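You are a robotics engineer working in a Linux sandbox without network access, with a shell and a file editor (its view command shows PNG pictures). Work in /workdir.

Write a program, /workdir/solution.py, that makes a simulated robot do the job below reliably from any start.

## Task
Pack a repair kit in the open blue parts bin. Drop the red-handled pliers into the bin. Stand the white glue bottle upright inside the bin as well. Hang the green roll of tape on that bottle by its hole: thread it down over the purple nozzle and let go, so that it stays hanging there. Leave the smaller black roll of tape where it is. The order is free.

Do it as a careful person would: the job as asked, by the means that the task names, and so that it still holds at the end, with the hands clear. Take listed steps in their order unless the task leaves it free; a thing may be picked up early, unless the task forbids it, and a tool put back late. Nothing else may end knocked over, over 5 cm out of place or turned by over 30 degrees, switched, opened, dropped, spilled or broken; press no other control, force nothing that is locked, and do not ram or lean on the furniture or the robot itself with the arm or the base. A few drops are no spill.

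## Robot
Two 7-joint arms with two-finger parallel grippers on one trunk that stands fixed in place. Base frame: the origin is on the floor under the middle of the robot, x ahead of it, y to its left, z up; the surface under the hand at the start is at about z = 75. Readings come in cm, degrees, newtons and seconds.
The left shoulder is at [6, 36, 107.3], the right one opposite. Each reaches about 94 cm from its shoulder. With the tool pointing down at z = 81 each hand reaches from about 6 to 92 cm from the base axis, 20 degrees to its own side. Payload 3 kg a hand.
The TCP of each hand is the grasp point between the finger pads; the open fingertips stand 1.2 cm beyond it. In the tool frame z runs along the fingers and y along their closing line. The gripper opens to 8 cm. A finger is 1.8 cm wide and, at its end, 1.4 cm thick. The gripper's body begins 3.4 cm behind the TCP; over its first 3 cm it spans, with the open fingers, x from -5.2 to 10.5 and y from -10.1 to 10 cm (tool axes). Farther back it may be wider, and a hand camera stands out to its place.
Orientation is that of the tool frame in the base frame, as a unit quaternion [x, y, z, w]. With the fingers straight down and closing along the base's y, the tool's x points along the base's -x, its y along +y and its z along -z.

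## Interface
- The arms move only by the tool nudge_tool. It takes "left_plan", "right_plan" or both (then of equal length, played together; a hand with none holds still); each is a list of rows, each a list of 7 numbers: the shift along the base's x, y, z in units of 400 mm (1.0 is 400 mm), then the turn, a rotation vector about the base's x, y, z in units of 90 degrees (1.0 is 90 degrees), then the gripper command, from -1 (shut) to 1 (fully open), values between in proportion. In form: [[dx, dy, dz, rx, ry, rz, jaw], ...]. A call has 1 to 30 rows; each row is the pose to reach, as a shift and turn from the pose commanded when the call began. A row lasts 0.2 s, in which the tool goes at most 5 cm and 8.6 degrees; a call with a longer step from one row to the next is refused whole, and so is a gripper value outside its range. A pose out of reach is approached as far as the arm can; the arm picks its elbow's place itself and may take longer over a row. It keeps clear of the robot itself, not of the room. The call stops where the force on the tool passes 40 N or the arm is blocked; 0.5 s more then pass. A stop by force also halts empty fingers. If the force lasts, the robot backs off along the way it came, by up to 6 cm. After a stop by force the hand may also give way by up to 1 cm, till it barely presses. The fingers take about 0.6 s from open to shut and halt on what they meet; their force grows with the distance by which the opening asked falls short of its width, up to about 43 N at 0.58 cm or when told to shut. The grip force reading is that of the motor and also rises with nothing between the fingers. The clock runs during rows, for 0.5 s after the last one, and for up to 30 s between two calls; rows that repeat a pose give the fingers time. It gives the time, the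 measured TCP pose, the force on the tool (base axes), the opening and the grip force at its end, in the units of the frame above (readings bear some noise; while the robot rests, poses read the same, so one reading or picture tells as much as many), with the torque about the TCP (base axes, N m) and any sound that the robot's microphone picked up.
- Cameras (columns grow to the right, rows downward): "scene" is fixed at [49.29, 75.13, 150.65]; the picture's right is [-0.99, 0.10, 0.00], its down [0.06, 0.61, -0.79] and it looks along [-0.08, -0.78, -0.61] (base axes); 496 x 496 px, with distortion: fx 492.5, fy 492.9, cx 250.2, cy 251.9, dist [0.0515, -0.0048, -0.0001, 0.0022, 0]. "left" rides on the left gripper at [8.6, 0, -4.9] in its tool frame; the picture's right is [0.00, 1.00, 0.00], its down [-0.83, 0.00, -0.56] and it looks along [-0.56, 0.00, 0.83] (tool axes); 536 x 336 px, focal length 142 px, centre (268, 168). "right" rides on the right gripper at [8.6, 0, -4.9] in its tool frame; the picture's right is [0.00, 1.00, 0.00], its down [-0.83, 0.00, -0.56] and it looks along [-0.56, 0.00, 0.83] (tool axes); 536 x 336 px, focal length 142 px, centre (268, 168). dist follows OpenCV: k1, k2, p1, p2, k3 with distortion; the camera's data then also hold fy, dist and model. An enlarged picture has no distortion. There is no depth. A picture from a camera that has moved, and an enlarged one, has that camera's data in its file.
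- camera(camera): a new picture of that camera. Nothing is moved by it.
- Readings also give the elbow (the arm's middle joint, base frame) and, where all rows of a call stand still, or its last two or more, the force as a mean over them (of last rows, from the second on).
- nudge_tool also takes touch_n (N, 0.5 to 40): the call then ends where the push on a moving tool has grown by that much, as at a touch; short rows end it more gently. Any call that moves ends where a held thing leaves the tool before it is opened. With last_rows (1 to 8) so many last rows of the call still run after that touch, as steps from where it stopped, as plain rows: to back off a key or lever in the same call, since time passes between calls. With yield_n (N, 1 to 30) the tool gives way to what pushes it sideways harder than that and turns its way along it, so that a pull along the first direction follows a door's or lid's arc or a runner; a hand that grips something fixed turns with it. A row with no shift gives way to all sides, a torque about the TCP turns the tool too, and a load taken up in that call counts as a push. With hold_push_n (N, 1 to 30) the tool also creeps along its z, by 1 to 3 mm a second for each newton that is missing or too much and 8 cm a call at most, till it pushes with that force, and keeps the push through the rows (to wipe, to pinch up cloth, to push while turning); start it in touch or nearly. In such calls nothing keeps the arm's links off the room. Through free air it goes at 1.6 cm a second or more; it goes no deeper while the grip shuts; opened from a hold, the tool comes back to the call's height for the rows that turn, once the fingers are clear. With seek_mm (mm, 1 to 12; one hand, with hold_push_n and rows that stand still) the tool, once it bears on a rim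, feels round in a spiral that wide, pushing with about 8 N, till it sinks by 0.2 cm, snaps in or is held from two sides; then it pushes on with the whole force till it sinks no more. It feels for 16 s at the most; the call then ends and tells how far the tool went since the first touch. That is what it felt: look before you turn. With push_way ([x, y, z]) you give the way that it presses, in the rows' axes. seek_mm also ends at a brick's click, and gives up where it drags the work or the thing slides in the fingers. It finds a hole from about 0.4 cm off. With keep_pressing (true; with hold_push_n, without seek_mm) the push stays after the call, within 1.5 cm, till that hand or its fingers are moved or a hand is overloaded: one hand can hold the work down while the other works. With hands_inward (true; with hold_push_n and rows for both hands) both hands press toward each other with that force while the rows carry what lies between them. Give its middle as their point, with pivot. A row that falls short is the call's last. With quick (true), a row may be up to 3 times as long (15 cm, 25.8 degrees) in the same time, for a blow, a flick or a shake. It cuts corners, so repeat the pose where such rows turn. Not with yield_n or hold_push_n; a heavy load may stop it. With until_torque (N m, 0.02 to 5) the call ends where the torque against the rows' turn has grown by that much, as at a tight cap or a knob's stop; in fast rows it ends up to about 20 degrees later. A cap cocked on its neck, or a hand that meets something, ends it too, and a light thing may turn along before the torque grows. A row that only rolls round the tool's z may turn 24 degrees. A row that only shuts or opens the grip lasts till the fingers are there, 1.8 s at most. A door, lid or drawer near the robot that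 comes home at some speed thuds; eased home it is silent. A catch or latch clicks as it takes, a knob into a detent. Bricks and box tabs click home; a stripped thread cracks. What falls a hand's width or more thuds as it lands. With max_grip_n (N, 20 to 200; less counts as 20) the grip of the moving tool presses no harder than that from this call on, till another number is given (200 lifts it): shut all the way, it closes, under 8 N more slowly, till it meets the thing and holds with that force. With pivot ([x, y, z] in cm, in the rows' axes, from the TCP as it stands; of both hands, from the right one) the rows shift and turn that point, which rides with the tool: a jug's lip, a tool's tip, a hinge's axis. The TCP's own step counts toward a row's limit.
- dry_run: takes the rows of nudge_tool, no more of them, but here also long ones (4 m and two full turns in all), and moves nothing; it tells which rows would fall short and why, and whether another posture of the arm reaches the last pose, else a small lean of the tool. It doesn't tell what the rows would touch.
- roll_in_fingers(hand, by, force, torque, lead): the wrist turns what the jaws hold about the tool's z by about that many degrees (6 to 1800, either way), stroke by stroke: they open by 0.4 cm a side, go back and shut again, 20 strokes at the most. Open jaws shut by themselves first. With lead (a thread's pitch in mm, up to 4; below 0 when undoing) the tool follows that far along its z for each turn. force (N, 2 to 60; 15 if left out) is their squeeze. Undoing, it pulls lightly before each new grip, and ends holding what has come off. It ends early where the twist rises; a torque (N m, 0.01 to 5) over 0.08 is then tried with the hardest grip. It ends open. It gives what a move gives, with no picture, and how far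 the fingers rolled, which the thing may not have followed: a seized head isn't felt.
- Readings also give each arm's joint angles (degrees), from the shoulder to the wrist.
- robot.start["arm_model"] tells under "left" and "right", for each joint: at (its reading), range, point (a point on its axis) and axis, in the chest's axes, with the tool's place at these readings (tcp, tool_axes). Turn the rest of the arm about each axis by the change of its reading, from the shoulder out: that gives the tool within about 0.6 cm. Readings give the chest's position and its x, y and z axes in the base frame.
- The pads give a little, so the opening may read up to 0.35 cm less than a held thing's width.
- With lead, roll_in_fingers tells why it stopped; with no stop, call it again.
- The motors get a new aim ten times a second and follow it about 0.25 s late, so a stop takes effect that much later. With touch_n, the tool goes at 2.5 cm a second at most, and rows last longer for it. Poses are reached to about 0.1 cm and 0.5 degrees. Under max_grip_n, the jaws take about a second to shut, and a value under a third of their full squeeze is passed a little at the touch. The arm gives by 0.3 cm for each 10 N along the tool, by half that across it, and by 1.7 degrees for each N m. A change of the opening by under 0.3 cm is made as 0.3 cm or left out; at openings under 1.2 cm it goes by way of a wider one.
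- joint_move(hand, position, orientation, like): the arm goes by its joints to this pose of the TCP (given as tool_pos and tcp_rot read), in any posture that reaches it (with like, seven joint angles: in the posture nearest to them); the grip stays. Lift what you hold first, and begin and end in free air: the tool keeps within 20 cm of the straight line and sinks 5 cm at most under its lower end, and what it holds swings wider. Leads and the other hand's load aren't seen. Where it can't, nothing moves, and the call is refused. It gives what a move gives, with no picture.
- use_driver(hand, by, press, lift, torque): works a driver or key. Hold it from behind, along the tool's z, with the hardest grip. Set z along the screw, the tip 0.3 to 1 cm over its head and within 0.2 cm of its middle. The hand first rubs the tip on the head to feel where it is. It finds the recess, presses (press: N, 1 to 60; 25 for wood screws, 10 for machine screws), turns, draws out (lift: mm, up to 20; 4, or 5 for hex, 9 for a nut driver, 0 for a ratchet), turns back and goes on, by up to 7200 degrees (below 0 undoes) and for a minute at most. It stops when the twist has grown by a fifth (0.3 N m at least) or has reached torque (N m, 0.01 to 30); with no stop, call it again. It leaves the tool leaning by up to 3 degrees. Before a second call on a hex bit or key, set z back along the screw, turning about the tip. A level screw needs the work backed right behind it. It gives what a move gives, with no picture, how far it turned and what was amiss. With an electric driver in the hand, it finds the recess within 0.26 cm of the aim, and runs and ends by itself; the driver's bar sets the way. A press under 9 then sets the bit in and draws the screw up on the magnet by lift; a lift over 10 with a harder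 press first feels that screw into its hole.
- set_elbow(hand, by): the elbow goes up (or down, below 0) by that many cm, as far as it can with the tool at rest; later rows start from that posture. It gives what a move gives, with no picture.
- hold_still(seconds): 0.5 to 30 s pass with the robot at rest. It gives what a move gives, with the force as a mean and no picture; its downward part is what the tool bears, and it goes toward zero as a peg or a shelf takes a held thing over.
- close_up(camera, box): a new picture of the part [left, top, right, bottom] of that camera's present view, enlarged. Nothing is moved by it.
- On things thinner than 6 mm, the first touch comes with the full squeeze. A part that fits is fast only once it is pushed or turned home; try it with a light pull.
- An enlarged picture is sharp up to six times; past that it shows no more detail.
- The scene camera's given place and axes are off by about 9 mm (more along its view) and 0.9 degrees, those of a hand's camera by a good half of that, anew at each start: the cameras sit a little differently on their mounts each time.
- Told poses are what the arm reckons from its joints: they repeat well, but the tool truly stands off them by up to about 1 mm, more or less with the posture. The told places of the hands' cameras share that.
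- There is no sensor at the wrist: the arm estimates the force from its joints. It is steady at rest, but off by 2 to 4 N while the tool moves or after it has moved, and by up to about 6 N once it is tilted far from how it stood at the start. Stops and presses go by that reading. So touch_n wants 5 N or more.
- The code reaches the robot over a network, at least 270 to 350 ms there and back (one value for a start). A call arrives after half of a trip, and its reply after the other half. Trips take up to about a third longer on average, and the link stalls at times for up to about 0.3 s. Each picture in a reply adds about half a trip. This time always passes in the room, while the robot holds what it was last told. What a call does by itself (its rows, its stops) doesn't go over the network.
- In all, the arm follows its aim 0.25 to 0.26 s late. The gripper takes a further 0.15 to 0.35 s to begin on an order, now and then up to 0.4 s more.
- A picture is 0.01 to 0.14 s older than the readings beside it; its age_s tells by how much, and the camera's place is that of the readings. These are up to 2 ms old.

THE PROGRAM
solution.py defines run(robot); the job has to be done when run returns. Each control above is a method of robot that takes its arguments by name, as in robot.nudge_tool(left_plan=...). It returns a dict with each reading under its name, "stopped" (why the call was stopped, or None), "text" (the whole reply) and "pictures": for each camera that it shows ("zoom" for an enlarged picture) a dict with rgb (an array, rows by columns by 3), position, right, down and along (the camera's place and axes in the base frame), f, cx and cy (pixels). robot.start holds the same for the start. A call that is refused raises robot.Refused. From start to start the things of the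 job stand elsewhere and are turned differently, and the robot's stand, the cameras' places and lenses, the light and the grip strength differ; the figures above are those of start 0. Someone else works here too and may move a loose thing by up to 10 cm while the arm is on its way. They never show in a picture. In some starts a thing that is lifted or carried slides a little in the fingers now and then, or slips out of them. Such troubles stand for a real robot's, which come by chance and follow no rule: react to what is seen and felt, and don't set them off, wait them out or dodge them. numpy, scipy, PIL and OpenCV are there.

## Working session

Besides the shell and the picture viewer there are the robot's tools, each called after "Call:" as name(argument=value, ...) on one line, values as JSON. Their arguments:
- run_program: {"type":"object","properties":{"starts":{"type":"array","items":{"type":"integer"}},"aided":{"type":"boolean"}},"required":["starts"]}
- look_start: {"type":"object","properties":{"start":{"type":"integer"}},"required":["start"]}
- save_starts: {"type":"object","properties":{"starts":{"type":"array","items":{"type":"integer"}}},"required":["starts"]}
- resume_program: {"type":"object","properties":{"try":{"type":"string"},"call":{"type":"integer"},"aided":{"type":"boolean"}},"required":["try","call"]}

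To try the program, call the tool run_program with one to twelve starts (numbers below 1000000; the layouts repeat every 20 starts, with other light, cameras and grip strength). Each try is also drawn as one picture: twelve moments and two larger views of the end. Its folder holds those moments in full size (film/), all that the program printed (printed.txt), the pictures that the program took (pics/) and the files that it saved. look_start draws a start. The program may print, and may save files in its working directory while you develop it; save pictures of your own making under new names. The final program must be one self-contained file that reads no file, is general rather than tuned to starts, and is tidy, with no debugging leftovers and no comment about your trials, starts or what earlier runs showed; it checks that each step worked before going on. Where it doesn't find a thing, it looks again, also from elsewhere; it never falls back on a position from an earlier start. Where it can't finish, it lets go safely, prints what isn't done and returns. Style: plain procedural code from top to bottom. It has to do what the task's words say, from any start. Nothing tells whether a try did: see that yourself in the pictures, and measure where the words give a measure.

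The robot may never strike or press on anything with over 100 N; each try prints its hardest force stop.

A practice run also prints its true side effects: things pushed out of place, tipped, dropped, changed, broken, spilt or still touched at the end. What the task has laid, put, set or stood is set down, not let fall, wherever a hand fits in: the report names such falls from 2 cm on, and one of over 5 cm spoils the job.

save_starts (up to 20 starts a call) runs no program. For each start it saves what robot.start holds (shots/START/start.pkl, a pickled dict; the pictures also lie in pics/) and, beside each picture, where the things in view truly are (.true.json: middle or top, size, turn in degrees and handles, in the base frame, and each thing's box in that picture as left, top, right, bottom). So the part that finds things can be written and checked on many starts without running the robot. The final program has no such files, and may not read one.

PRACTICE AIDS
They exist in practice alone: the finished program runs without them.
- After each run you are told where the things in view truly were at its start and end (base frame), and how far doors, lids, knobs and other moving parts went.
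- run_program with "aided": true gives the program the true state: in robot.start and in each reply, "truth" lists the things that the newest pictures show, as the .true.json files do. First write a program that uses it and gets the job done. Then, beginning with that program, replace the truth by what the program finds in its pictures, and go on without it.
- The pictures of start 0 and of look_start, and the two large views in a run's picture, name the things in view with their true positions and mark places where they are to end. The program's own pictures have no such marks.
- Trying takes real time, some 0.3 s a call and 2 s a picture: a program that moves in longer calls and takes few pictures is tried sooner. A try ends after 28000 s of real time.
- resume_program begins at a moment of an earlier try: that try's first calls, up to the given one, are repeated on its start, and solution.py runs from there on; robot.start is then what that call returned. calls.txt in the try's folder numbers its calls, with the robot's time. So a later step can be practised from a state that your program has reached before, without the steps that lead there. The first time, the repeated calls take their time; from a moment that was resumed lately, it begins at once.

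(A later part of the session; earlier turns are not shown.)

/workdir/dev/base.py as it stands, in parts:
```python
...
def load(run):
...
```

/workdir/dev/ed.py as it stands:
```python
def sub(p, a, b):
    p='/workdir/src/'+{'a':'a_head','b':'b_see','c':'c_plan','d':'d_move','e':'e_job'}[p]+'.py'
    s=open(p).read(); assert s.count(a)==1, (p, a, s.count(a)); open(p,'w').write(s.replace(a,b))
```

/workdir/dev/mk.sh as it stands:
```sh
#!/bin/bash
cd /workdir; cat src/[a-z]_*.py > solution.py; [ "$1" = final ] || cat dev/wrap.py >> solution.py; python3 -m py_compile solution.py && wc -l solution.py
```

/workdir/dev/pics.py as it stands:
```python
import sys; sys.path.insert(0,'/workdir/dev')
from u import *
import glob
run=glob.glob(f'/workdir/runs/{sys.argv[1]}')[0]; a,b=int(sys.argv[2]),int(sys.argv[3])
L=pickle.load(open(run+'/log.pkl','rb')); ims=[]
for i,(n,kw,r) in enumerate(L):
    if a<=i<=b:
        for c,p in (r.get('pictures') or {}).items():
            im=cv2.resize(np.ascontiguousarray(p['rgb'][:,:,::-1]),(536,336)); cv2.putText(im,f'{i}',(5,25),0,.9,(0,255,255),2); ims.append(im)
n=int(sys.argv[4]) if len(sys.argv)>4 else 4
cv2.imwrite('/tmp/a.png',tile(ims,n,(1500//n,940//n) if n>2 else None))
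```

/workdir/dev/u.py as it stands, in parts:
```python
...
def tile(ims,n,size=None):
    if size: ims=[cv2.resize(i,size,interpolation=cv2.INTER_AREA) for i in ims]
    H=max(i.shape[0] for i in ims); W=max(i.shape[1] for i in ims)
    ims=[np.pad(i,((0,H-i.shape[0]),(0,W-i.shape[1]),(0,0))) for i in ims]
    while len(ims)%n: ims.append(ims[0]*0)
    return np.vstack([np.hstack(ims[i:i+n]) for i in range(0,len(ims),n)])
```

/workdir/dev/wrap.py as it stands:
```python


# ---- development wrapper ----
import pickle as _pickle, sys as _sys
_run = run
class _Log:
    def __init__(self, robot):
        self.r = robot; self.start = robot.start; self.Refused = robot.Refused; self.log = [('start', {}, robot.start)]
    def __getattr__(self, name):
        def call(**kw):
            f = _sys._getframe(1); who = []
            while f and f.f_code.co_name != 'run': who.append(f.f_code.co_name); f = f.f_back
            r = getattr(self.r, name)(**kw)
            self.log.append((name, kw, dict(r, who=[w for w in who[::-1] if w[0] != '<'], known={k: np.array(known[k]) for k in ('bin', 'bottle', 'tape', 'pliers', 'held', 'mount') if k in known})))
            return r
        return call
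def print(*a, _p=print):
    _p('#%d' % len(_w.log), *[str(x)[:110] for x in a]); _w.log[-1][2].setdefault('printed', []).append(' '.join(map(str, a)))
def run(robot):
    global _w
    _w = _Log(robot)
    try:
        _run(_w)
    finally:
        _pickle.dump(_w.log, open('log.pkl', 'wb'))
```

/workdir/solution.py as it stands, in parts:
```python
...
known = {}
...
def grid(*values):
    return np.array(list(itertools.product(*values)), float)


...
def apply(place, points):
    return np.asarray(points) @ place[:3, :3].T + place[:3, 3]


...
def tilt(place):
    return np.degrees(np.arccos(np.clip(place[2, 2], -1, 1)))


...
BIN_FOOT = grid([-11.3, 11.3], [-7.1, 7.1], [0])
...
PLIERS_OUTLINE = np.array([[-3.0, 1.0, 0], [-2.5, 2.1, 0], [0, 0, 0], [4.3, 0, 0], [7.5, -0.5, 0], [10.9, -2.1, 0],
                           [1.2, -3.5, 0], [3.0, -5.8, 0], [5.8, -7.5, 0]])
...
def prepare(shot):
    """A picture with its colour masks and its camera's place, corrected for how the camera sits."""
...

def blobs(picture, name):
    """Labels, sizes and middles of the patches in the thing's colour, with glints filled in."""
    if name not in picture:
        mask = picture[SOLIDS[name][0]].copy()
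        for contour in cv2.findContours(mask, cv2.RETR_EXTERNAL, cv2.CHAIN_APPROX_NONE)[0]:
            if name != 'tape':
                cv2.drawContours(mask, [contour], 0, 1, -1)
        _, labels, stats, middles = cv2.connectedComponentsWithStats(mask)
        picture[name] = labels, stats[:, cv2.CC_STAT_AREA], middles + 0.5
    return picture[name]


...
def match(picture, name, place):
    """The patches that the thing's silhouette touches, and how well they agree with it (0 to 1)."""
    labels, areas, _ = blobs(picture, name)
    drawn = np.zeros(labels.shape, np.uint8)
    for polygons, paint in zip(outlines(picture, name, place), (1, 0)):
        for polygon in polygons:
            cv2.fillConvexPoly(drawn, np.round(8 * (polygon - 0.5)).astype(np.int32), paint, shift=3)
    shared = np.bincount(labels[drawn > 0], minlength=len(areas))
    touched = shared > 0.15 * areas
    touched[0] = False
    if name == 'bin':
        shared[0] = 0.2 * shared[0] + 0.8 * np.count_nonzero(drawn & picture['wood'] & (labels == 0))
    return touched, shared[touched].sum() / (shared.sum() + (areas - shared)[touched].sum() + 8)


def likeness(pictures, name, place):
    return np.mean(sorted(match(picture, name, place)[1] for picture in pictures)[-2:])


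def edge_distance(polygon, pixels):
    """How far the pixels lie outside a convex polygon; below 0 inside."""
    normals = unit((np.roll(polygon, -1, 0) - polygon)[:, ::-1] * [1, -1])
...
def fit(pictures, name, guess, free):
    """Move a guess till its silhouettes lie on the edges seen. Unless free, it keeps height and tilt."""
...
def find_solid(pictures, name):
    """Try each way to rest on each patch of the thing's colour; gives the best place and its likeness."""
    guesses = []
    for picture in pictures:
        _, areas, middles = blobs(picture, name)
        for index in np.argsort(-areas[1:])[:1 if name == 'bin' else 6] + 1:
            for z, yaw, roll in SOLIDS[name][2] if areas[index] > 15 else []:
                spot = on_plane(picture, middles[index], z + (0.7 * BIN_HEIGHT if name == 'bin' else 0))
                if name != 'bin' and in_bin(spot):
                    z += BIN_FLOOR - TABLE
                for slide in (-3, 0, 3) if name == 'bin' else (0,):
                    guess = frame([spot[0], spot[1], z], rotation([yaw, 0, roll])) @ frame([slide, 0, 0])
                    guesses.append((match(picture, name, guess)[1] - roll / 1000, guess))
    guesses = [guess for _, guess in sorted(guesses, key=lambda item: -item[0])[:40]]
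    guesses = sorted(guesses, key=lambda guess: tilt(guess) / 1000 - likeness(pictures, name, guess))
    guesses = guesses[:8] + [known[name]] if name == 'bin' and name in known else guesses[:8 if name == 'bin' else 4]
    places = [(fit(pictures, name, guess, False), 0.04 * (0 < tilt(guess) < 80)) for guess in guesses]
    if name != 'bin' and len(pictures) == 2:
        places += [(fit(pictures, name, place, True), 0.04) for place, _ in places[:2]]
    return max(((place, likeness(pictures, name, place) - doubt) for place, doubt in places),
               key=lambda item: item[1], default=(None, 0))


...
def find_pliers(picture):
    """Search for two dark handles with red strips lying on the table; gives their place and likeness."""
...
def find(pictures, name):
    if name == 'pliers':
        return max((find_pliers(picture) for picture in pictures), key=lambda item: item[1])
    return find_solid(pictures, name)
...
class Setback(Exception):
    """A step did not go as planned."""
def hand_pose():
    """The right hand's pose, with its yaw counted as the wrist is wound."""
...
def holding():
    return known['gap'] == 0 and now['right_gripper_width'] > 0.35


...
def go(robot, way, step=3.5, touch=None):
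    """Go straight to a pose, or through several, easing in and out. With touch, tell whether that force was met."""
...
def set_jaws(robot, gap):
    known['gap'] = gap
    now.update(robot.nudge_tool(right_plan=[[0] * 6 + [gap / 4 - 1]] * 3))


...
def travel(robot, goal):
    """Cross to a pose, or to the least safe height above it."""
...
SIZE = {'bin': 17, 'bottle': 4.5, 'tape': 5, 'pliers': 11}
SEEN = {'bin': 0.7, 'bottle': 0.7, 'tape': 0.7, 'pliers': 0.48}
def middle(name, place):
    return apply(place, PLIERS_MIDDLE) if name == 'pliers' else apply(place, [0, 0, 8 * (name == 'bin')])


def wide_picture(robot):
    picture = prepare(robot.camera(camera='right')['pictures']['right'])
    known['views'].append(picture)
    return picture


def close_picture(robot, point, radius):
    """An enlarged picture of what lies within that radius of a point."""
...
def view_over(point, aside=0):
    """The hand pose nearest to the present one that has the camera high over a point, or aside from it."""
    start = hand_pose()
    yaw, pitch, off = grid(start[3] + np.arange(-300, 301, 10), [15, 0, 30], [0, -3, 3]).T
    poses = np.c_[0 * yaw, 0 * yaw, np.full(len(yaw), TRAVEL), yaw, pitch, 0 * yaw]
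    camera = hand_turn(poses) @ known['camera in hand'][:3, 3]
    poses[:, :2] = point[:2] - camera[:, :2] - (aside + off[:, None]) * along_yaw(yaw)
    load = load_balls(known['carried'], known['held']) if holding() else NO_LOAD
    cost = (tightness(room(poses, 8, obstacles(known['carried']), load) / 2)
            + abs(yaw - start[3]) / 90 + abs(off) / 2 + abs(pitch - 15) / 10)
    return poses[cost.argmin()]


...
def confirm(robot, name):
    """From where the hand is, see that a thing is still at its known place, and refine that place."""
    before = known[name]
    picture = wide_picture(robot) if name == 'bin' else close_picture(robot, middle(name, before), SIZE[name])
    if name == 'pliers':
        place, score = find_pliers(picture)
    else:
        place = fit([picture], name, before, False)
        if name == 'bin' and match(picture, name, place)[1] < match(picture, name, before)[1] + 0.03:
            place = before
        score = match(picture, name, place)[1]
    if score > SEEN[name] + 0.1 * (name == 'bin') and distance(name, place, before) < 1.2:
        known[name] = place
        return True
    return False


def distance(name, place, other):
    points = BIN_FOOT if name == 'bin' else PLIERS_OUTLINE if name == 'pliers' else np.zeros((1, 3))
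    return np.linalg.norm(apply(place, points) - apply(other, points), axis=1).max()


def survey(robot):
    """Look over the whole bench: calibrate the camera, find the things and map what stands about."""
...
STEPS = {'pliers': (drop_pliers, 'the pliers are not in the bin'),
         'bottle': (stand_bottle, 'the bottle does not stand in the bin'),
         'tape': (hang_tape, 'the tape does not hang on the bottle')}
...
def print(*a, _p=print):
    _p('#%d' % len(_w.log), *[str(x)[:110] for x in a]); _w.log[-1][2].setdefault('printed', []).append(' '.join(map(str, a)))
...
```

Call:
run_program(starts=[2,3,5,7], aided=true)

```text
start 2: the program ran to its end; ended at 245 s after 153 calls; force stops 0; side effects: none; picture: runs/009_start2/film.png
truly, at the start (base frame, cm): pliers middle [79.9, -26.6, 75.6], turned -90.0 degrees; parts bin top [40.4, 8.6, 75.4], turned 68.0 degrees; glue bottle middle [44.5, -20.4, 83.7], turned 162.0 degrees; insulating tape middle [30.8, -35.0, 75.9], turned -57.0 degrees; steering wheel middle [69.6, -27.5, 90.2], turned to -0.0 degrees (shut 0.0, open 35.0); transmitter middle [65.5, -28.0, 84.6], turned -121.0 degrees; insulating tape roll middle [40.5, -55.5, 77.1], turned -90.0 degrees; fresh cell middle [60.0, -59.1, 75.9], turned -90.0 degrees; steering servo middle [60.3, -15.5, 75.7], turned -68.0 degrees; top amber parts case right latch middle [82.5, -60.3, 91.1], turned to -0.0 degrees (shut 0.0, open 90.0); fresh cell middle [60.0, -61.0, 75.9], turned -90.0 degrees; card flap middle [76.9, -48.3, 76.8], turned to -0.0 degrees (shut -15.0, open 120.0); cell tray middle [60.0, -62.0, 75.9], turned -90.0 degrees; servo lead middle [62.7, -13.4, 76.1]; green label pack middle [58.5, 18.0,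 75.8], turned -90.0 degrees; fresh cell middle [60.0, -62.9, 75.9], turned -90.0 degrees
truly, at the end (base frame, cm): pliers middle [43.0, 10.0, 76.0], turned -126.0 degrees; parts bin top [40.4, 8.6, 75.4], turned 68.0 degrees; glue bottle middle [34.7, 10.3, 84.1], turned -99.0 degrees; insulating tape middle [34.7, 10.4, 88.4], turned -68.0 degrees; parts bin middle [40.4, 8.6, 81.2], turned 68.0 degrees; pliers handle middle [39.7, 8.3, 76.0], turned to -0.0 degrees (shut 0.0, open 19.0); green label pack middle [58.5, 18.0, 75.8], turned -90.0 degrees; gold label pack middle [64.0, 18.0, 75.8], turned -90.0 degrees; green pack lead middle [58.4, 27.5, 75.3]; receiver middle [59.1, -11.7, 75.7], turned -78.0 degrees; throttle lead middle [64.7, -10.5, 77.5]; gold pack lead middle [63.9, 27.5, 75.3]; speed controller middle [67.5, -5.4, 75.6], turned -93.0 degrees; green pack plug middle [58.8, 33.0, 75.3], turned 4.0 degrees; servo lead middle [62.7, -13.4, 76.1]; red motor wire middle [69.1, -5.9, 76.5]
truly, parts that move: steering wheel turns from 0 (shut) to 35 (open) degrees: -0 at the start, -0 to -0 on the way, -0 at the end; top amber parts case right latch turns from 0 (shut) to 90 (open) degrees: -0 at the start, -0 to -0 on the way, -0 at the end; card flap turns from -15 (shut) to 120 (open) degrees: -0 at the start, -0 to -0 on the way, -0 at the end; throttle trigger turns from 0 (shut) to 22 (open) degrees: 0 at the start, 0 to 0 on the way, 0 at the end; middle amber parts case right latch turns from 0 (shut) to 90 (open) degrees: -0 at the start, -0 to -0 on the way, -0 at the end; top amber parts case lid turns from 0 (shut) to 115 (open) degrees: -0 at the start, -0 to -0 on the way, -0 at the end; bottom amber parts case right latch turns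 from 0 (shut) to 90 (open) degrees: -0 at the start, -0 to -0 on the way, -0 at the end; upper clear parts case left latch turns from 0 (shut) to 90 (open) degrees: -0 at the start, -0 to -0 on the way, -0 at the end
#96 Setback: the tape slipped in the fingers

start 3: the program ran to its end; ended at 240 s after 148 calls; force stops 0; side effects: none; picture: runs/009_start3/film.png
truly, at the start (base frame, cm): pliers middle [79.9, -26.6, 75.6], turned -90.0 degrees; parts bin top [40.0, 31.5, 75.4], turned 15.0 degrees; glue bottle middle [52.6, -5.9, 83.7], turned -170.0 degrees; insulating tape middle [51.0, -15.3, 75.9], turned 20.0 degrees; throttle trigger middle [66.9, -25.6, 87.1], turned to 0.0 degrees (shut 0.0, open 22.0); transmitter middle [65.5, -28.0, 84.6], turned -121.0 degrees; insulating tape roll middle [40.5, -30.0, 77.1], turned -90.0 degrees; steering servo middle [60.3, -15.5, 75.7], turned -68.0 degrees; green pack lead middle [58.4, 27.5, 75.3]; green pack plug middle [58.8, 33.0, 75.3], turned 4.0 degrees; charger start key middle [76.9, 37.3, 80.0], slid to -0.0 (shut 0.0, open 0.2); gold pack lead middle [63.9, 27.5, 75.3]; gold pack plug middle [64.3, 33.0, 75.3], turned 4.0 degrees; charge current dial middle [76.9, 41.8, 80.6], turned to -0.0 degrees (shut -60.0, open 60.0); receiver middle [59.1, -11.7, 75.7], turned -78.0 degrees; green label pack middle [58.5, 18.0, 75.8], turned -90.0 degrees
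truly, at the end (base frame, cm): pliers middle [37.0, 33.0, 76.0], turned 22.0 degrees; parts bin top [40.0, 31.5, 75.4], turned 15.0 degrees; glue bottle middle [43.3, 26.1, 84.1], turned 150.0 degrees; insulating tape middle [43.4, 26.3, 88.4], turned 0.0 degrees; parts bin middle [40.0, 31.5, 81.2], turned 15.0 degrees; green label pack middle [58.5, 18.0, 75.8], turned -90.0 degrees; green pack lead middle [58.4, 27.5, 75.3]; pliers handle middle [40.7, 32.7, 76.0], turned to -0.0 degrees (shut 0.0, open 19.0); gold label pack middle [64.0, 18.0, 75.8], turned -90.0 degrees; gold pack lead middle [63.9, 27.5, 75.3]; charger start key middle [76.9, 37.3, 80.0], slid to -0.0 (shut 0.0, open 0.2); pack checker middle [78.0, 22.5, 76.5], turned -90.0 degrees; charge current dial middle [76.9, 41.8, 80.6], turned to -0.0 degrees (shut -60.0, open 60.0); pack charger middle [79.5, 38.0, 77.6], turned -90.0 degrees; speed controller middle [67.5, -5.4, 75.6], turned -93.0 degrees
truly, parts that move: throttle trigger turns from 0 (shut) to 22 (open) degrees: 0 at the start, 0 to 0 on the way, 0 at the end; charger start key slides from 0 (shut) to 2 (open) mm: -0 at the start, -0 to -0 on the way, -0 at the end; charge current dial turns from -60 (shut) to 60 (open) degrees: -0 at the start, -0 to -0 on the way, -0 at the end; top amber parts case right latch turns from 0 (shut) to 90 (open) degrees: -0 at the start, -0 to -0 on the way, -0 at the end; card flap turns from -15 (shut) to 120 (open) degrees: -0 at the start, -0 to -0 on the way, -0 at the end; middle amber parts case right latch turns from 0 (shut) to 90 (open) degrees: -0 at the start, -0 to -0 on the way, -0 at the end; steering wheel turns from 0 (shut) to 35 (open) degrees: -0 at the start, -0 to -0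 on the way, -0 at the end; top amber parts case lid turns from 0 (shut) to 115 (open) degrees: -0 at the start, -0 to -0 on the way, -0 at the end
#132 Setback: there is no free way to it

start 5: the program ran to its end; ended at 448 s after 292 calls; force stops 0; side effects: none; picture: runs/009_start5/film.png
truly, at the start (base frame, cm): pliers middle [74.9, -26.6, 75.6], turned -90.0 degrees; parts bin top [38.7, 19.9, 75.4], turned -89.0 degrees; glue bottle middle [47.1, -30.3, 83.7], turned -109.0 degrees; insulating tape middle [47.1, -41.3, 75.9], turned 52.0 degrees; steering rate knob middle [57.8, -30.7, 91.9], turned to -0.0 degrees (shut -120.0, open 120.0); brake knob middle [56.6, -32.6, 90.9], turned to -0.0 degrees (shut -120.0, open 120.0); steering trim knob middle [58.9, -28.8, 92.9], turned to -0.0 degrees (shut -120.0, open 120.0); throttle trim knob middle [60.6, -29.7, 92.9], turned to -0.0 degrees (shut -120.0, open 120.0); steering wheel middle [64.6, -27.5, 90.2], turned to -0.0 degrees (shut 0.0, open 35.0); transmitter middle [60.5, -28.0, 84.6], turned -121.0 degrees; 34 mm spur gear middle [92.0, 10.2, 97.7], turned -89.0 degrees; micro servo middle [92.1, 15.9, 97.9], turned -91.0 degrees; micro servo middle [92.2, 9.9, 93.7], turned -86.0 degrees; left cabinet top row third drawer middle [95.8, 10.0, 98.5], slid to 0.0 (shut 0.0, open 10.5); 36 mm spur gear middle [92.1, 4.2, 93.5], turned -89.0 degrees; left cabinet top row second drawer middle [95.7, 16.0, 98.5], slid to 0.0 (shut 0.0, open 10.5)
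truly, at the end (base frame, cm): pliers middle [41.0, 22.1, 76.0], turned -62.0 degrees; parts bin top [38.7, 19.9, 75.4], turned -89.0 degrees; glue bottle middle [32.5, 17.9, 84.1], turned -29.0 degrees; insulating tape middle [32.5, 17.8, 88.4], turned -62.0 degrees; parts bin middle [38.7, 19.9, 81.2], turned -89.0 degrees; pliers handle middle [41.1, 18.3, 76.0], turned to -0.0 degrees (shut 0.0, open 19.0); green label pack middle [53.5, 18.0, 75.8], turned -90.0 degrees; green pack lead middle [53.4, 27.5, 75.3]
truly, parts that move: steering rate knob turns from -120 (shut) to 120 (open) degrees: -0 at the start, -0 to -0 on the way, -0 at the end; brake knob turns from -120 (shut) to 120 (open) degrees: -0 at the start, -0 to -0 on the way, -0 at the end; steering trim knob turns from -120 (shut) to 120 (open) degrees: -0 at the start, -0 to -0 on the way, -0 at the end; throttle trim knob turns from -120 (shut) to 120 (open) degrees: -0 at the start, -0 to -0 on the way, -0 at the end; steering wheel turns from 0 (shut) to 35 (open) degrees: -0 at the start, -0 to -0 on the way, -0 at the end; left cabinet top row third drawer slides from 0 (shut) to 105 (open) mm: 0 at the start, 0 to 0 on the way, 0 at the end; left cabinet top row second drawer slides from 0 (shut) to 105 (open) mm: 0 at the start, 0 to 0 on the way, 0 at the end; top amber parts case right latch turns from 0 (shut) to 90 (open) degrees: -0 at the start, -0 to -0 on the way, -0 at the end
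#34 Setback: the pliers slipped in the fingers
#84 Setback: the bottle slipped in the fingers
#148 Setback: the tape slipped in the fingers
#214 Setback: there is no free way to it
#231 Setback: there is no free way to it
#248 Setback: there is no free way to it
#265 Setback: there is no free way to it
#282 Setback: there is no free way to it
#293 Not done: the bottle does not stand in the bin
#293 Not done: the tape does not hang on the bottle

start 7: the program ran to its end; ended at 220 s after 127 calls; force stops 0; side effects: none; picture: runs/009_start7/film.png
truly, at the start (base frame, cm): pliers middle [79.9, -31.6, 75.6], turned -90.0 degrees; parts bin top [41.8, 15.2, 75.4], turned 139.0 degrees; glue bottle middle [52.7, -31.5, 83.7], turned -65.0 degrees; insulating tape middle [49.7, -42.8, 75.9], turned 125.0 degrees; steering wheel middle [69.6, -32.5, 90.2], turned to -0.0 degrees (shut 0.0, open 35.0); transmitter middle [65.5, -33.0, 84.6], turned -121.0 degrees; parts bin middle [41.8, 15.2, 81.2], turned 139.0 degrees; insulating tape roll middle [40.5, -47.5, 77.1], turned -90.0 degrees; green label pack middle [58.5, 13.0, 75.8], turned -90.0 degrees; steering servo middle [60.3, -20.5, 75.7], turned -68.0 degrees; servo lead middle [62.7, -18.4, 76.1]; receiver middle [59.1, -16.7, 75.7], turned -78.0 degrees; gold label pack middle [64.0, 13.0, 75.8], turned -90.0 degrees; throttle lead middle [64.7, -15.5, 77.5]; green pack lead middle [58.4, 22.5, 75.3]; speed controller middle [67.5, -10.4, 75.6], turned -93.0 degrees
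truly, at the end (base frame, cm): pliers middle [42.0, 18.5, 76.0], turned -21.0 degrees; parts bin top [41.8, 15.2, 75.4], turned 139.0 degrees; glue bottle middle [41.6, 10.3, 84.1], turned 45.0 degrees; insulating tape middle [41.6, 10.3, 88.4], turned 106.0 degrees; parts bin middle [41.8, 15.2, 81.2], turned 139.0 degrees; pliers handle middle [44.6, 15.7, 76.0], turned to -0.0 degrees (shut 0.0, open 19.0); green label pack middle [58.5, 13.0, 75.8], turned -90.0 degrees; gold label pack middle [64.0, 13.0, 75.8], turned -90.0 degrees; green pack lead middle [58.4, 22.5, 75.3]; gold pack lead middle [63.9, 22.5, 75.3]; green pack plug middle [58.8, 28.0, 75.3], turned 4.0 degrees; gold pack plug middle [64.3, 28.0, 75.3], turned 4.0 degrees; load test key middle [75.7, 17.5, 77.8], slid to -0.0 (shut 0.0, open 0.2); speed controller middle [67.5, -10.4, 75.6], turned -93.0 degrees; throttle lead middle [64.7, -15.5, 77.5]; red motor wire middle [69.1, -10.9, 76.5]
truly, parts that move: steering wheel turns from 0 (shut) to 35 (open) degrees: -0 at the start, -0 to -0 on the way, -0 at the end; throttle trigger turns from 0 (shut) to 22 (open) degrees: 0 at the start, 0 to 0 on the way, 0 at the end; card flap turns from -15 (shut) to 120 (open) degrees: -0 at the start, -0 to -0 on the way, -0 at the end; top amber parts case right latch turns from 0 (shut) to 90 (open) degrees: -0 at the start, -0 to -0 on the way, -0 at the end; middle amber parts case right latch turns from 0 (shut) to 90 (open) degrees: -0 at the start, -0 to -0 on the way, -0 at the end; top amber parts case lid turns from 0 (shut) to 115 (open) degrees: -0 at the start, -0 to -0 on the way, -0 at the end; upper clear parts case right latch turns from 0 (shut) to 90 (open) degrees: -0 at the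 start, -0 to -0 on the way, -0 at the end; bottom amber parts case right latch turns from 0 (shut) to 90 (open) degrees: -0 at the start, -0 to -0 on the way, -0 at the end
```

```bash
cd /workdir && python3 dev/sh.py 009_start5 22 215 | grep -v "locate/look_c" | cut -c1-150 | grep -v "^[0-9]* dry" | awk 'NR<=14 || /stand_|PRINT|T:/ || NR>60' | head -70; python3 dev/pics.py 009_start5 199 212 4
```

```text
26 nud pick_u/come_n/travel  t49 [ 77.2 -30.6 105. ] [-54  14   0] w2.62 Fz1
27 nud pick_u/come_n/go  t53 [ 74.3 -32.2  80. ] [-54  28   0] w2.62 Fz-1
29 nud pick_u/go  t55 [ 74.3 -32.2  80.2] [-54  28   0] w2.62 Fz-0 pliers=[70.68, -26.06, 75.6]t0
30 nud pick_u/go  t58 [ 73.3 -30.7  76.6] [-54  28   0] w2.62 Fz-0
31 nud pick_u/set_ja  t60 [ 73.3 -30.7  76.6] [-54  28   0] w1.01 Fz-0
32 nud pick_u/back_o/go  t61 [ 74.5 -32.1  82.1] [-54  27   0] w0.00 Fz0 held=[4.19, 0.6, 3.35] STOP ng left the tool; the commanded pose is now the m
33 nud pick_u/back_o/go  t63 [ 74.5 -32.1  82.1] [-54  27   0] w0.00 Fz0 PRINT ['Setback: the pliers slipped in the fingers']
34 nud free_h/back_o/go  t66 [ 77.2 -30.7 105. ] [-54  14   0] w0.00 Fz-2
39 clo inspec/pliers/close_  bin=[38.62, 19.88, 75.0]t0
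47 nud pick_u/come_n/travel  t86 [ 76.8 -30.4 105. ] [-60  28   0] w2.62 Fz0
48 nud pick_u/come_n/go  t90 [ 73.8 -32.1  80. ] [-59  28   0] w2.62 Fz0
50 nud pick_u/go  t92 [ 73.9 -32.1  80. ] [-59  28   0] w2.62 Fz2 pliers=[71.0, -26.83, 75.6]t0
51 nud pick_u/go  t94 [ 73.  -30.5  76.6] [-60  28   0] w2.62 Fz-0
52 nud pick_u/set_ja  t96 [ 73.  -30.5  76.7] [-59  28   0] w0.90 Fz0
57 cam delive/drop_p/come_n  T:pliers[46.  14.9 93.7] y-66 t31
82 nud delive/stand_/come_n  t150 [39.4 -4.8 95. ] [69  0  0] w0.00 Fz-0 STOP ng left the tool; the commanded pose is now the measured one
83 nud delive/stand_/come_n  t152 [39.4 -4.7 95. ] [69  0  0] w0.00 Fz-0 PRINT ['Setback: the bottle slipped in the fingers']
104 nud delive/stand_/come_n  t189 [ 35.4   8.7 104. ] [105   0   0] w2.88 Fz-5
105 cam delive/stand_/come_n  T:bottle[35.4  8.7 98.3] y-28 t0
106 nud delive/stand_/come_n  t193 [ 40.4  19.4 105. ] [165  15   0] w2.88 Fz-4
107 cam delive/stand_/come_n  T:bottle[41.7 19.1 99.1] y32 t13
108 nud delive/stand_/come_n  t196 [ 31.4  20.5 105. ] [175  15   0] w2.88 Fz-6
109 cam delive/stand_/come_n  T:bottle[32.7 20.4 99.1] y42 t12
111 nud delive/stand_/come_n  t202 [ 29.4  25.7 105. ] [105   0   0] w2.88 Fz-3
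112 cam delive/stand_/come_n  T:bottle[29.4 26.  98.9] y-28 t2
114 nud delive/stand_/come_o  t206 [ 32.6  17.2 104. ] [105   0   0] w2.88 Fz-4 held=[-0.06, -0.02, 0.99]
115 nud delive/stand_/lower_  t212 [32.6 17.3 91.3] [105   0   0] w2.88 Fz-3
116 nud delive/stand_/lower_  t214 [32.5 17.2 90.3] [105   0   0] w2.88 Fz-2 STOP ose now lies on the row's line, as far along as the tool got
117 clo delive/stand_/measur  T:bottle[32.6 17.5 84.2] y-29 t2
118 nud delive/stand_/releas  t217 [32.5 17.2 90.3] [105   0   0] w7.99 Fz0 bottle=[32.55, 17.31, 89.32]t0
119 nud delive/stand_/releas  t219 [ 32.7  17.2 105. ] [105   0   0] w7.99 Fz-1
147 nud delive/hang_t/come_n  t264 [35.7  5.2 91.8] [82 12  0] w0.00 Fz-0 PRINT ['Setback: the tape slipped in the fingers']
152 clo inspec/pliers/close_  bin=[38.62, 19.9, 75.0]t0
165 nud inspec/locate/travel  t291 [ 41.9   8.  107.9] [0 0 0] w7.94 Fz-2
180 nud pick_u/come_n/travel  t308 [ 36.7   1.8 105. ] [69  6  0] w7.94 Fz-3
181 nud pick_u/come_n/go  t311 [36.8  2.1 80.5] [69  6  0] w7.94 Fz-2
183 nud pick_u/go  t313 [36.9  2.1 80.5] [69  6  0] w7.94 Fz-1 tape=[36.79, 1.71, 75.95]t0
184 nud pick_u/go  t316 [36.9  1.7 76.5] [69  6  0] w7.94 Fz-0
185 nud pick_u/set_ja  t318 [36.9  1.7 76.5] [69  6  0] w6.14 Fz-1
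186 nud pick_u/back_o/go  t320 [36.8  2.1 82.1] [69  6  0] w6.14 Fz-3 held=[-0.02, 0.05, 0.6]
188 nud delive/hang_t/come_n  t324 [35.8  5.8 92. ] [156   6   0] w6.14 Fz-2
189 nud delive/hang_t/come_n  t328 [34.9  9.1 95.9] [-121    6    0] w6.14 Fz-1
190 clo delive/hang_t/come_n  T:tape[34.9  9.2 95.3] y-62 t0
191 clo delive/hang_t/measur  bottle=[32.45, 17.84, 89.3]t0
192 nud delive/hang_t/come_o  t332 [32.4 17.8 97. ] [-121    6    0] w6.14 Fz-1 held=[-0.04, -0.01, 0.65]
193 nud delive/hang_t/go  t334 [32.5 17.8 92.4] [-121    6    0] w6.14 Fz-2
194 nud delive/hang_t/go  t337 [32.4 17.8 89.9] [-121    6    0] w6.14 Fz-1
195 nud delive/hang_t/releas  t339 [32.4 17.8 89.9] [-121    6    0] w8.01 Fz-1 tape=[32.39, 17.87, 89.21]t0
196 nud delive/hang_t/releas  t342 [ 32.3  17.8 105. ] [-121    6    0] w8.01 Fz-2
201 clo inspec/pliers/close_  bin=[38.61, 19.86, 75.0]t0
```

View /tmp/a.png

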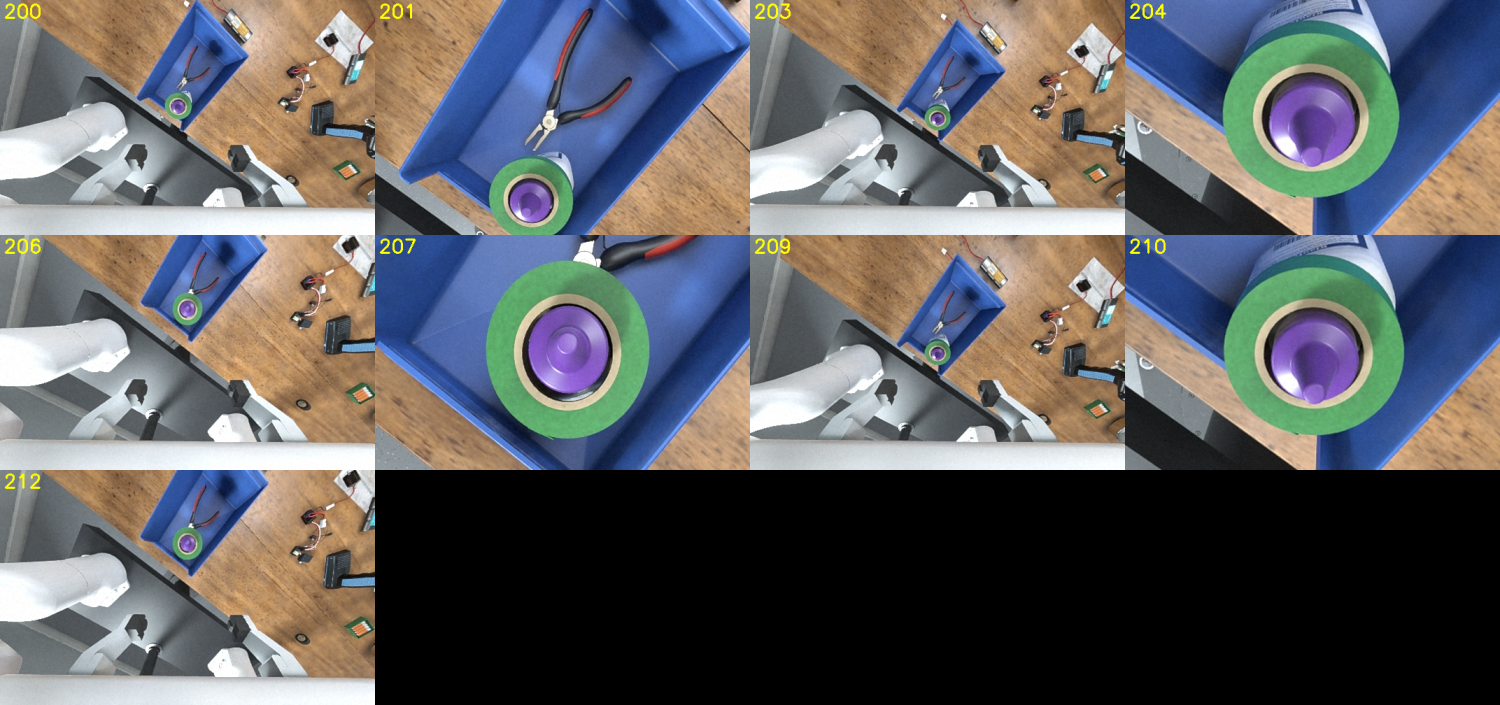

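```bash
cd /workdir && python3 - <<'E'
exec(open('/workdir/dev/ed.py').read())
sub('b','''    guesses = guesses[:8] + [known[name]] if name == 'bin' and name in known else guesses[:8 if name == 'bin' else 4]
    places = [(fit(pictures, name, guess, False), 0.04 * (0 < tilt(guess) < 80)) for guess in guesses]
    if name != 'bin' and len(pictures) == 2:
        places += [(fit(pictures, name, place, True), 0.04) for place, _ in places[:2]]
    return max(''','''    places = [(fit(pictures, name, guess, False), 0.04 * (1 < tilt(guess) < 80))
              for guess in guesses[:8 if name == 'bin' else 4]]
    if name != 'bin' and len(pictures) == 2:
        places += [(fit(pictures, name, place, True), 0.04) for place, _ in places[:2]]
    if name in known and name != 'tape':
        place = fit(pictures, name, known[name], False)
        places.append((place, -0.1 * (name == 'bottle' and tilt(place) < 1 and distance(name, place, known[name]) < 0.5)))
    return max(''')
sub('d','''def distance(name, place, other):
    points = BIN_FOOT if name == 'bin' else PLIERS_OUTLINE if name == 'pliers' else np.zeros((1, 3))
    return np.linalg.norm(apply(place, points) - apply(other, points), axis=1).max()


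''','')
sub('b','''def blobs(''','''def distance(name, place, other):
    points = BIN_FOOT if name == 'bin' else PLIERS_OUTLINE if name == 'pliers' else np.zeros((1, 3))
    return np.linalg.norm(apply(place, points) - apply(other, points), axis=1).max()


def blobs(''')
sub('d','''    picture = wide_picture(robot) if name == 'bin' else close_picture(robot, middle(name, before), SIZE[name])
    if name == 'pliers':
        place, score = find_pliers(picture)
    else:
        place = fit([picture], name, before, False)
        if name == 'bin' and match(picture, name, place)[1] < match(picture, name, before)[1] + 0.03:
            place = before
        score = match(picture, name, place)[1]
    if score > SEEN[name] + 0.1 * (name == 'bin') and distance(name, place, before) < 1.2:
''','''    if name == 'bin':
        picture = wide_picture(robot)
        return match(picture, name, before)[1] > max(0.5, find([picture], name)[1] - 0.04)
    picture = close_picture(robot, middle(name, before), SIZE[name])
    if name == 'pliers':
        place, score = find_pliers(picture)
    else:
        place = fit([picture], name, before, False)
        score = match(picture, name, place)[1]
    if score > SEEN[name] and distance(name, place, before) < 1.2:
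''')
sub('d',"""    yaw, pitch, off = grid(start[3] + np.arange(-300, 301, 10), [15, 0, 30], [0, -3, 3]).T
""","""    pitches = [start[4]] if holding() else [15, 0, 30]
    yaw, pitch, off = grid(start[3] + np.arange(-300, 301, 10), pitches, [0, -3, 3]).T
""")
E
cat > dev/hook_bottle.py <<'E'

_stand = STEPS['bottle'][0]; _first = [True]; _pib = pliers_in_bin
def pliers_in_bin(robot):
    _pib(robot); return True
def _drop(robot):
    if not _first: return _stand(robot)
    _first.pop()
    rng = np.random.default_rng(int(known['bin'][0, 3] * 1000))
    p = hand_pose(); a = rng.uniform(0.1, 0.5)
    g = p.copy(); g[:2] = (1 - a) * p[:2] + a * known['bin'][:2, 3]; g[2] = rng.uniform(96, 104); g[3] += rng.uniform(-40, 40)
    travel(robot, g); go(robot, hand_pose() + [0, 0, 0, 0, rng.choice([-30, 30]), 0])
    set_jaws(robot, 8); known['gap'] = 8
    raise Setback('DEV DROP')
STEPS['bottle'] = (_drop, STEPS['bottle'][1]); del STEPS['tape']
E
dev/mk.sh; cat dev/hook_bottle.py >> solution.py
cat > /tmp/v.py <<'E'
exec(open('dev/base.py').read())
for run,ids in (('009_start5',(204,207)),):
    W,O=load(run); L=pickle.load(open(f'runs/{run}/log.pkl','rb'))
    known.update(L[ids[0]][2]['known']); ps=[prepare(O[i][0]) for i in ids]
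    P,s=find_solid(ps,'bottle'); print(P[:3,3],tilt(P),s, [match(p,'bottle',P)[1] for p in ps])
    Q=fit(ps,'bottle',P,True); print(Q[:3,3],tilt(Q),likeness(ps,'bottle',Q))
    known.update(L[104][2]['known']); p=prepare(O[105][0]); print(match(p,'bin',known['bin'])[1],find([p],'bin')[1])
E
python3 /tmp/v.py
```

```text
1103 solution.py
[32.4  17.78 89.3 ] 8.537736462515939e-07 1.0055603050456707 [np.float64(0.9158176943699732), np.float64(0.895302915721368)]
[32.48 17.8  89.63] 9.088519897058143 0.951590451210419
0.7661317855923523 0.7431795217244863
```

Call:
run_program(starts=[0,4], aided=true)

```text
start 0: the program ran to its end; ended at 349 s after 191 calls; force stops 0; side effects: glue tipped; glue was dropped, not set down; picture: runs/010_start0/film.png
truly, at the start (base frame, cm): pliers middle [79.9, -31.6, 75.6], turned -90.0 degrees; parts bin top [41.7, 14.8, 75.4], turned 174.0 degrees; glue bottle middle [53.0, -16.9, 83.7], turned -92.0 degrees; insulating tape middle [38.4, -25.8, 75.9], turned -34.0 degrees; steering wheel middle [69.6, -32.5, 90.2], turned to -0.0 degrees (shut 0.0, open 35.0); throttle trigger middle [66.9, -30.6, 87.1], turned to 0.0 degrees (shut 0.0, open 22.0); transmitter middle [65.5, -33.0, 84.6], turned -121.0 degrees; parts bin middle [41.7, 14.8, 81.2], turned 174.0 degrees; insulating tape roll middle [40.5, -33.0, 77.1], turned -90.0 degrees; bind loop middle [62.6, -16.2, 78.3]; steering servo middle [60.3, -20.5, 75.7], turned -68.0 degrees; servo lead middle [62.7, -18.4, 76.1]
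truly, at the end (base frame, cm): pliers middle [79.9, -31.6, 75.6], turned -90.0 degrees; parts bin top [41.7, 14.8, 75.4], turned 174.0 degrees; glue bottle middle [44.3, -11.8, 77.1], turned -48.0 degrees; insulating tape middle [38.4, -25.8, 75.9], turned -34.0 degrees; parts bin middle [41.7, 14.8, 81.2], turned 174.0 degrees; green label pack middle [58.5, 13.0, 75.8], turned -90.0 degrees; green pack lead middle [58.4, 22.5, 75.3]; gold label pack middle [64.0, 13.0, 75.8], turned -90.0 degrees; green pack plug middle [58.8, 28.0, 75.3], turned 4.0 degrees; gold pack lead middle [63.9, 22.5, 75.3]; gold pack plug middle [64.3, 28.0, 75.3], turned 4.0 degrees
truly, parts that move: steering wheel turns from 0 (shut) to 35 (open) degrees: -0 at the start, -0 to -0 on the way, -0 at the end; throttle trigger turns from 0 (shut) to 22 (open) degrees: 0 at the start, 0 to 0 on the way, 0 at the end; card flap turns from -15 (shut) to 120 (open) degrees: -0 at the start, -0 to -0 on the way, -0 at the end; top amber parts case right latch turns from 0 (shut) to 90 (open) degrees: -0 at the start, -0 to -0 on the way, -0 at the end; middle amber parts case right latch turns from 0 (shut) to 90 (open) degrees: -0 at the start, -0 to -0 on the way, -0 at the end; upper clear parts case right latch turns from 0 (shut) to 90 (open) degrees: -0 at the start, -0 to -0 on the way, -0 at the end; top amber parts case lid turns from 0 (shut) to 115 (open) degrees: -0 at the start, -0 to -0 on the way, -0 at the end; bottom amber parts case right latch turns from 0 (shut) to 90 (open) degrees: -0 at the start, -0 to -0 on the way, -0 at the end
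#36 Setback: DEV DROP
#61 Setback: the fingers met something beside the bottle
#79 Setback: the fingers met something beside the bottle
#97 Setback: the fingers met something beside the bottle
#127 Setback: the fingers met something beside the bottle
#156 Setback: the fingers met something beside the bottle
#186 Setback: the fingers met something beside the bottle
#192 Not done: the bottle does not stand in the bin

start 4: the program ran to its end; ended at 151 s after 106 calls; force stops 0; side effects: glue tipped; glue was dropped, not set down; picture: runs/010_start4/film.png
truly, at the start (base frame, cm): pliers middle [79.9, -21.6, 75.6], turned -90.0 degrees; parts bin top [41.4, 21.1, 75.4], turned 48.0 degrees; glue bottle middle [43.9, -3.4, 83.7], turned 9.0 degrees; insulating tape middle [32.0, -13.8, 75.9], turned -148.0 degrees; steering wheel middle [69.6, -22.5, 90.2], turned to -0.0 degrees (shut 0.0, open 35.0); throttle trigger middle [66.9, -20.7, 87.1], turned to 0.0 degrees (shut 0.0, open 22.0); transmitter middle [65.5, -23.1, 84.6], turned -121.0 degrees; bind loop middle [62.6, -6.2, 78.3]; steering servo middle [60.3, -10.6, 75.7], turned -68.0 degrees; bind plug middle [60.8, -6.4, 76.7], turned -78.0 degrees; servo lead middle [62.7, -8.4, 76.1]; throttle lead middle [64.7, -5.5, 77.5]; insulating tape roll middle [40.5, -29.5, 77.1], turned -90.0 degrees; receiver middle [59.1, -6.7, 75.7], turned -78.0 degrees; switch box middle [65.8, -6.9, 75.4], turned -74.0 degrees; spare bind plug middle [69.9, -10.5, 75.1], turned 158.0 degrees
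truly, at the end (base frame, cm): pliers middle [79.9, -21.6, 75.6], turned -90.0 degrees; parts bin top [41.4, 21.1, 75.4], turned 48.0 degrees; glue bottle middle [37.7, 5.2, 77.1], turned 17.0 degrees; insulating tape middle [32.0, -13.8, 75.9], turned -148.0 degrees; parts bin middle [41.4, 21.1, 81.2], turned 48.0 degrees; green label pack middle [58.5, 23.0, 75.8], turned -90.0 degrees; green pack lead middle [58.5, 32.5, 75.3]; gold label pack middle [64.0, 23.0, 75.8], turned -90.0 degrees; gold pack lead middle [64.0, 32.5, 75.3]
truly, parts that move: steering wheel turns from 0 (shut) to 35 (open) degrees: -0 at the start, -0 to -0 on the way, -0 at the end; throttle trigger turns from 0 (shut) to 22 (open) degrees: 0 at the start, 0 to 0 on the way, 0 at the end; top amber parts case right latch turns from 0 (shut) to 90 (open) degrees: -0 at the start, -0 to -0 on the way, -0 at the end; middle amber parts case right latch turns from 0 (shut) to 90 (open) degrees: -0 at the start, -0 to -0 on the way, -0 at the end; top amber parts case lid turns from 0 (shut) to 115 (open) degrees: -0 at the start, -0 to -0 on the way, -0 at the end; upper clear parts case left latch turns from 0 (shut) to 90 (open) degrees: -0 at the start, -0 to -0 on the way, -0 at the end; pliers handle turns from 0 (shut) to 19 (open) degrees: -0 at the start, -0 to -0 on the way, -0 at the end; lower clear parts case left latch turns from 0 (shut) to 90 (open) degrees: -0 at the start, -0 to -0 on the way, -0 at the end
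#36 Setback: DEV DROP
#47 Setback: there is no free way to it
#58 Setback: there is no free way to it
#69 Setback: there is no free way to it
#80 Setback: there is no free way to it
#91 Setback: there is no free way to it
#102 Setback: there is no free way to it
#107 Not done: the bottle does not stand in the bin
```

```bash
cd /workdir && python3 dev/sh.py 010_start0 33 128 | grep -E "come_n|PRINT|T:|pick_u/go" | cut -c1-150 | head -34; python3 dev/sh.py 010_start4 33 48 | cut -c1-150; python3 - <<'E'
import pickle,sys; sys.path.insert(0,'dev')
from u import *
ims=[]
for run,ids in (('010_start0',(47,48,50,51,55)),('010_start4',(42,43,45,46))):
    L=pickle.load(open(f'runs/{run}/log.pkl','rb'))
    for i in range(ids[0],ids[-1]+3):
        for p in (L[i][2].get('pictures') or {}).values():
            im=cv2.resize(np.ascontiguousarray(p['rgb'][:,:,::-1]),(536,336)); cv2.putText(im,f'{run[-1]}:{i}',(5,25),0,.9,(0,255,255),2); ims.append(im)
cv2.imwrite('/tmp/a.png',tile(ims[:12],4,(375,235)))
E
```

```text
35 nud delive/_drop/set_ja  t68 [ 51.  -11.4 100.5] [ 67 -30   0] w8.02 Fz-1 heard: thud PRINT ['Setback: DEV DROP']
37 cam inspec/locate/look_c  T:bottle[ 44.3 -11.8  77.1] y-48 t90
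55 dry pick_u/come_n/first_  bottle=[40.35, -15.41, 77.1]t90
56 nud pick_u/come_n/travel  t100 [ 39.9 -15.8 105. ] [ 38 -11  20] w8.02 Fz-1
57 nud pick_u/come_n/go  t104 [ 40.3 -18.1  82.6] [ 38 -11  20] w8.02 Fz1
59 nud pick_u/go  t106 [ 40.4 -18.2  82.6] [ 38 -12  21] w8.02 Fz-0 bottle=[40.37, -15.48, 77.1]t90
60 nud pick_u/go  t109 [ 40.  -16.4  78.1] [ 38 -11  20] w7.98 Fz3 STOP ose now lies on the row's line, as far along as the tool got PRINT ['Setback: 
73 dry pick_u/come_n/first_  bottle=[40.36, -15.42, 77.1]t90
74 nud pick_u/come_n/travel  t131 [ 39.9 -15.8 105. ] [ 38 -11  20] w8.02 Fz-0
75 nud pick_u/come_n/go  t135 [ 40.3 -18.2  82.6] [ 38 -11  21] w8.02 Fz1
77 nud pick_u/go  t137 [ 40.4 -18.3  82.6] [ 38 -11  21] w8.02 Fz0 bottle=[40.39, -15.49, 77.1]t90
78 nud pick_u/go  t140 [ 39.9 -16.3  78.1] [ 38 -11  20] w7.98 Fz1 STOP ose now lies on the row's line, as far along as the tool got PRINT ['Setback: 
91 dry pick_u/come_n/first_  bottle=[40.34, -15.41, 77.1]t90
92 nud pick_u/come_n/travel  t162 [ 39.9 -15.8 104.9] [40 -6 20] w8.02 Fz-0
93 nud pick_u/come_n/go  t165 [ 40.8 -17.7  82.8] [41 -6 20] w8.02 Fz1
95 nud pick_u/go  t167 [ 40.9 -17.7  82.7] [41 -6 20] w8.02 Fz0 bottle=[40.36, -15.43, 77.1]t90
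96 nud pick_u/go  t171 [ 40.1 -16.2  78.1] [40 -6 20] w7.98 Fz3 STOP ose now lies on the row's line, as far along as the tool got PRINT ['Setback: the
109 dry pick_u/come_n/first_  bottle=[40.33, -15.42, 77.1]t90
110 nud pick_u/come_n/travel  t194 [ 43.4 -14.5 105. ] [126  10  15] w8.02 Fz1
111 nud pick_u/come_n/travel  t198 [ 39.9 -15.8 105. ] [-135    5   30] w8.02 Fz-0
112 nud pick_u/come_n/go  t202 [ 37.4 -14.1  82.2] [-135    5   30] w8.02 Fz0
114 nud pick_u/come_n/back_o  t206 [ 39.9 -15.8 105.1] [-134    5   30] w8.02 Fz0
115 nud pick_u/come_n/locate  t209 [ 42.1 -14.8 105. ] [-165   15    0] w8.02 Fz0
118 nud pick_u/come_n/locate  t213 [ 34.2 -11.8 105. ] [145  15   0] w8.02 Fz-0
121 dry pick_u/come_n/first_  bottle=[40.33, -15.45, 77.1]t90
122 nud pick_u/come_n/travel  t219 [ 39.9 -15.9 104.9] [-135    6   20] w8.02 Fz-0
123 nud pick_u/come_n/go  t222 [ 38.1 -14.8  82.8] [-136    6   20] w8.02 Fz3
125 nud pick_u/go  t224 [ 38.  -14.7  82.7] [-136    6   20] w8.02 Fz0
126 nud pick_u/go  t227 [ 39.6 -15.7  78.1] [-136    6   20] w8.02 Fz-0 STOP ose now lies on the row's line, as far along as the tool got PRINT ['Setb
33 nud delive/_drop/travel  t60 [43.4  1.8 98. ] [82  0  0] w2.90 Fz-3
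34 nud delive/_drop/go  t63 [43.4  1.6 98. ] [83 30  0] w2.90 Fz-4
35 nud delive/_drop/set_ja  t65 [43.4  1.7 98. ] [83 30  0] w8.00 Fz-1 heard: thud PRINT ['Setback: DEV DROP']
36 nud inspec/locate/look_c  t68 [ 41.   19.1 105. ] [83 15  0] w8.00 Fz-0
37 cam inspec/locate/look_c  T:bottle[37.7  5.2 77.1] y17 t90
38 nud inspec/locate/look_c  t71 [ 37.6  27.  105. ] [123  15   0] w8.00 Fz0
40 clo inspec/pliers/pliers  bin=[41.36, 21.07, 75.0]t0
41 nud pick_u/locate/look_c  t76 [ 45.  -5. 105.] [123  15   0] w8.00 Fz0
44 nud pick_u/locate/look_c  t79 [ 32.   17.7 105. ] [122  15   0] w8.00 Fz-0
46 clo pick_u/locate/look_c  PRINT ['Setback: there is no free way to it']
47 nud inspec/locate/look_c  t83 [ 42.4  19.5 105. ] [122  15   0] w8.00 Fz0 bottle=[36.05, 10.32, 77.1]t90
```

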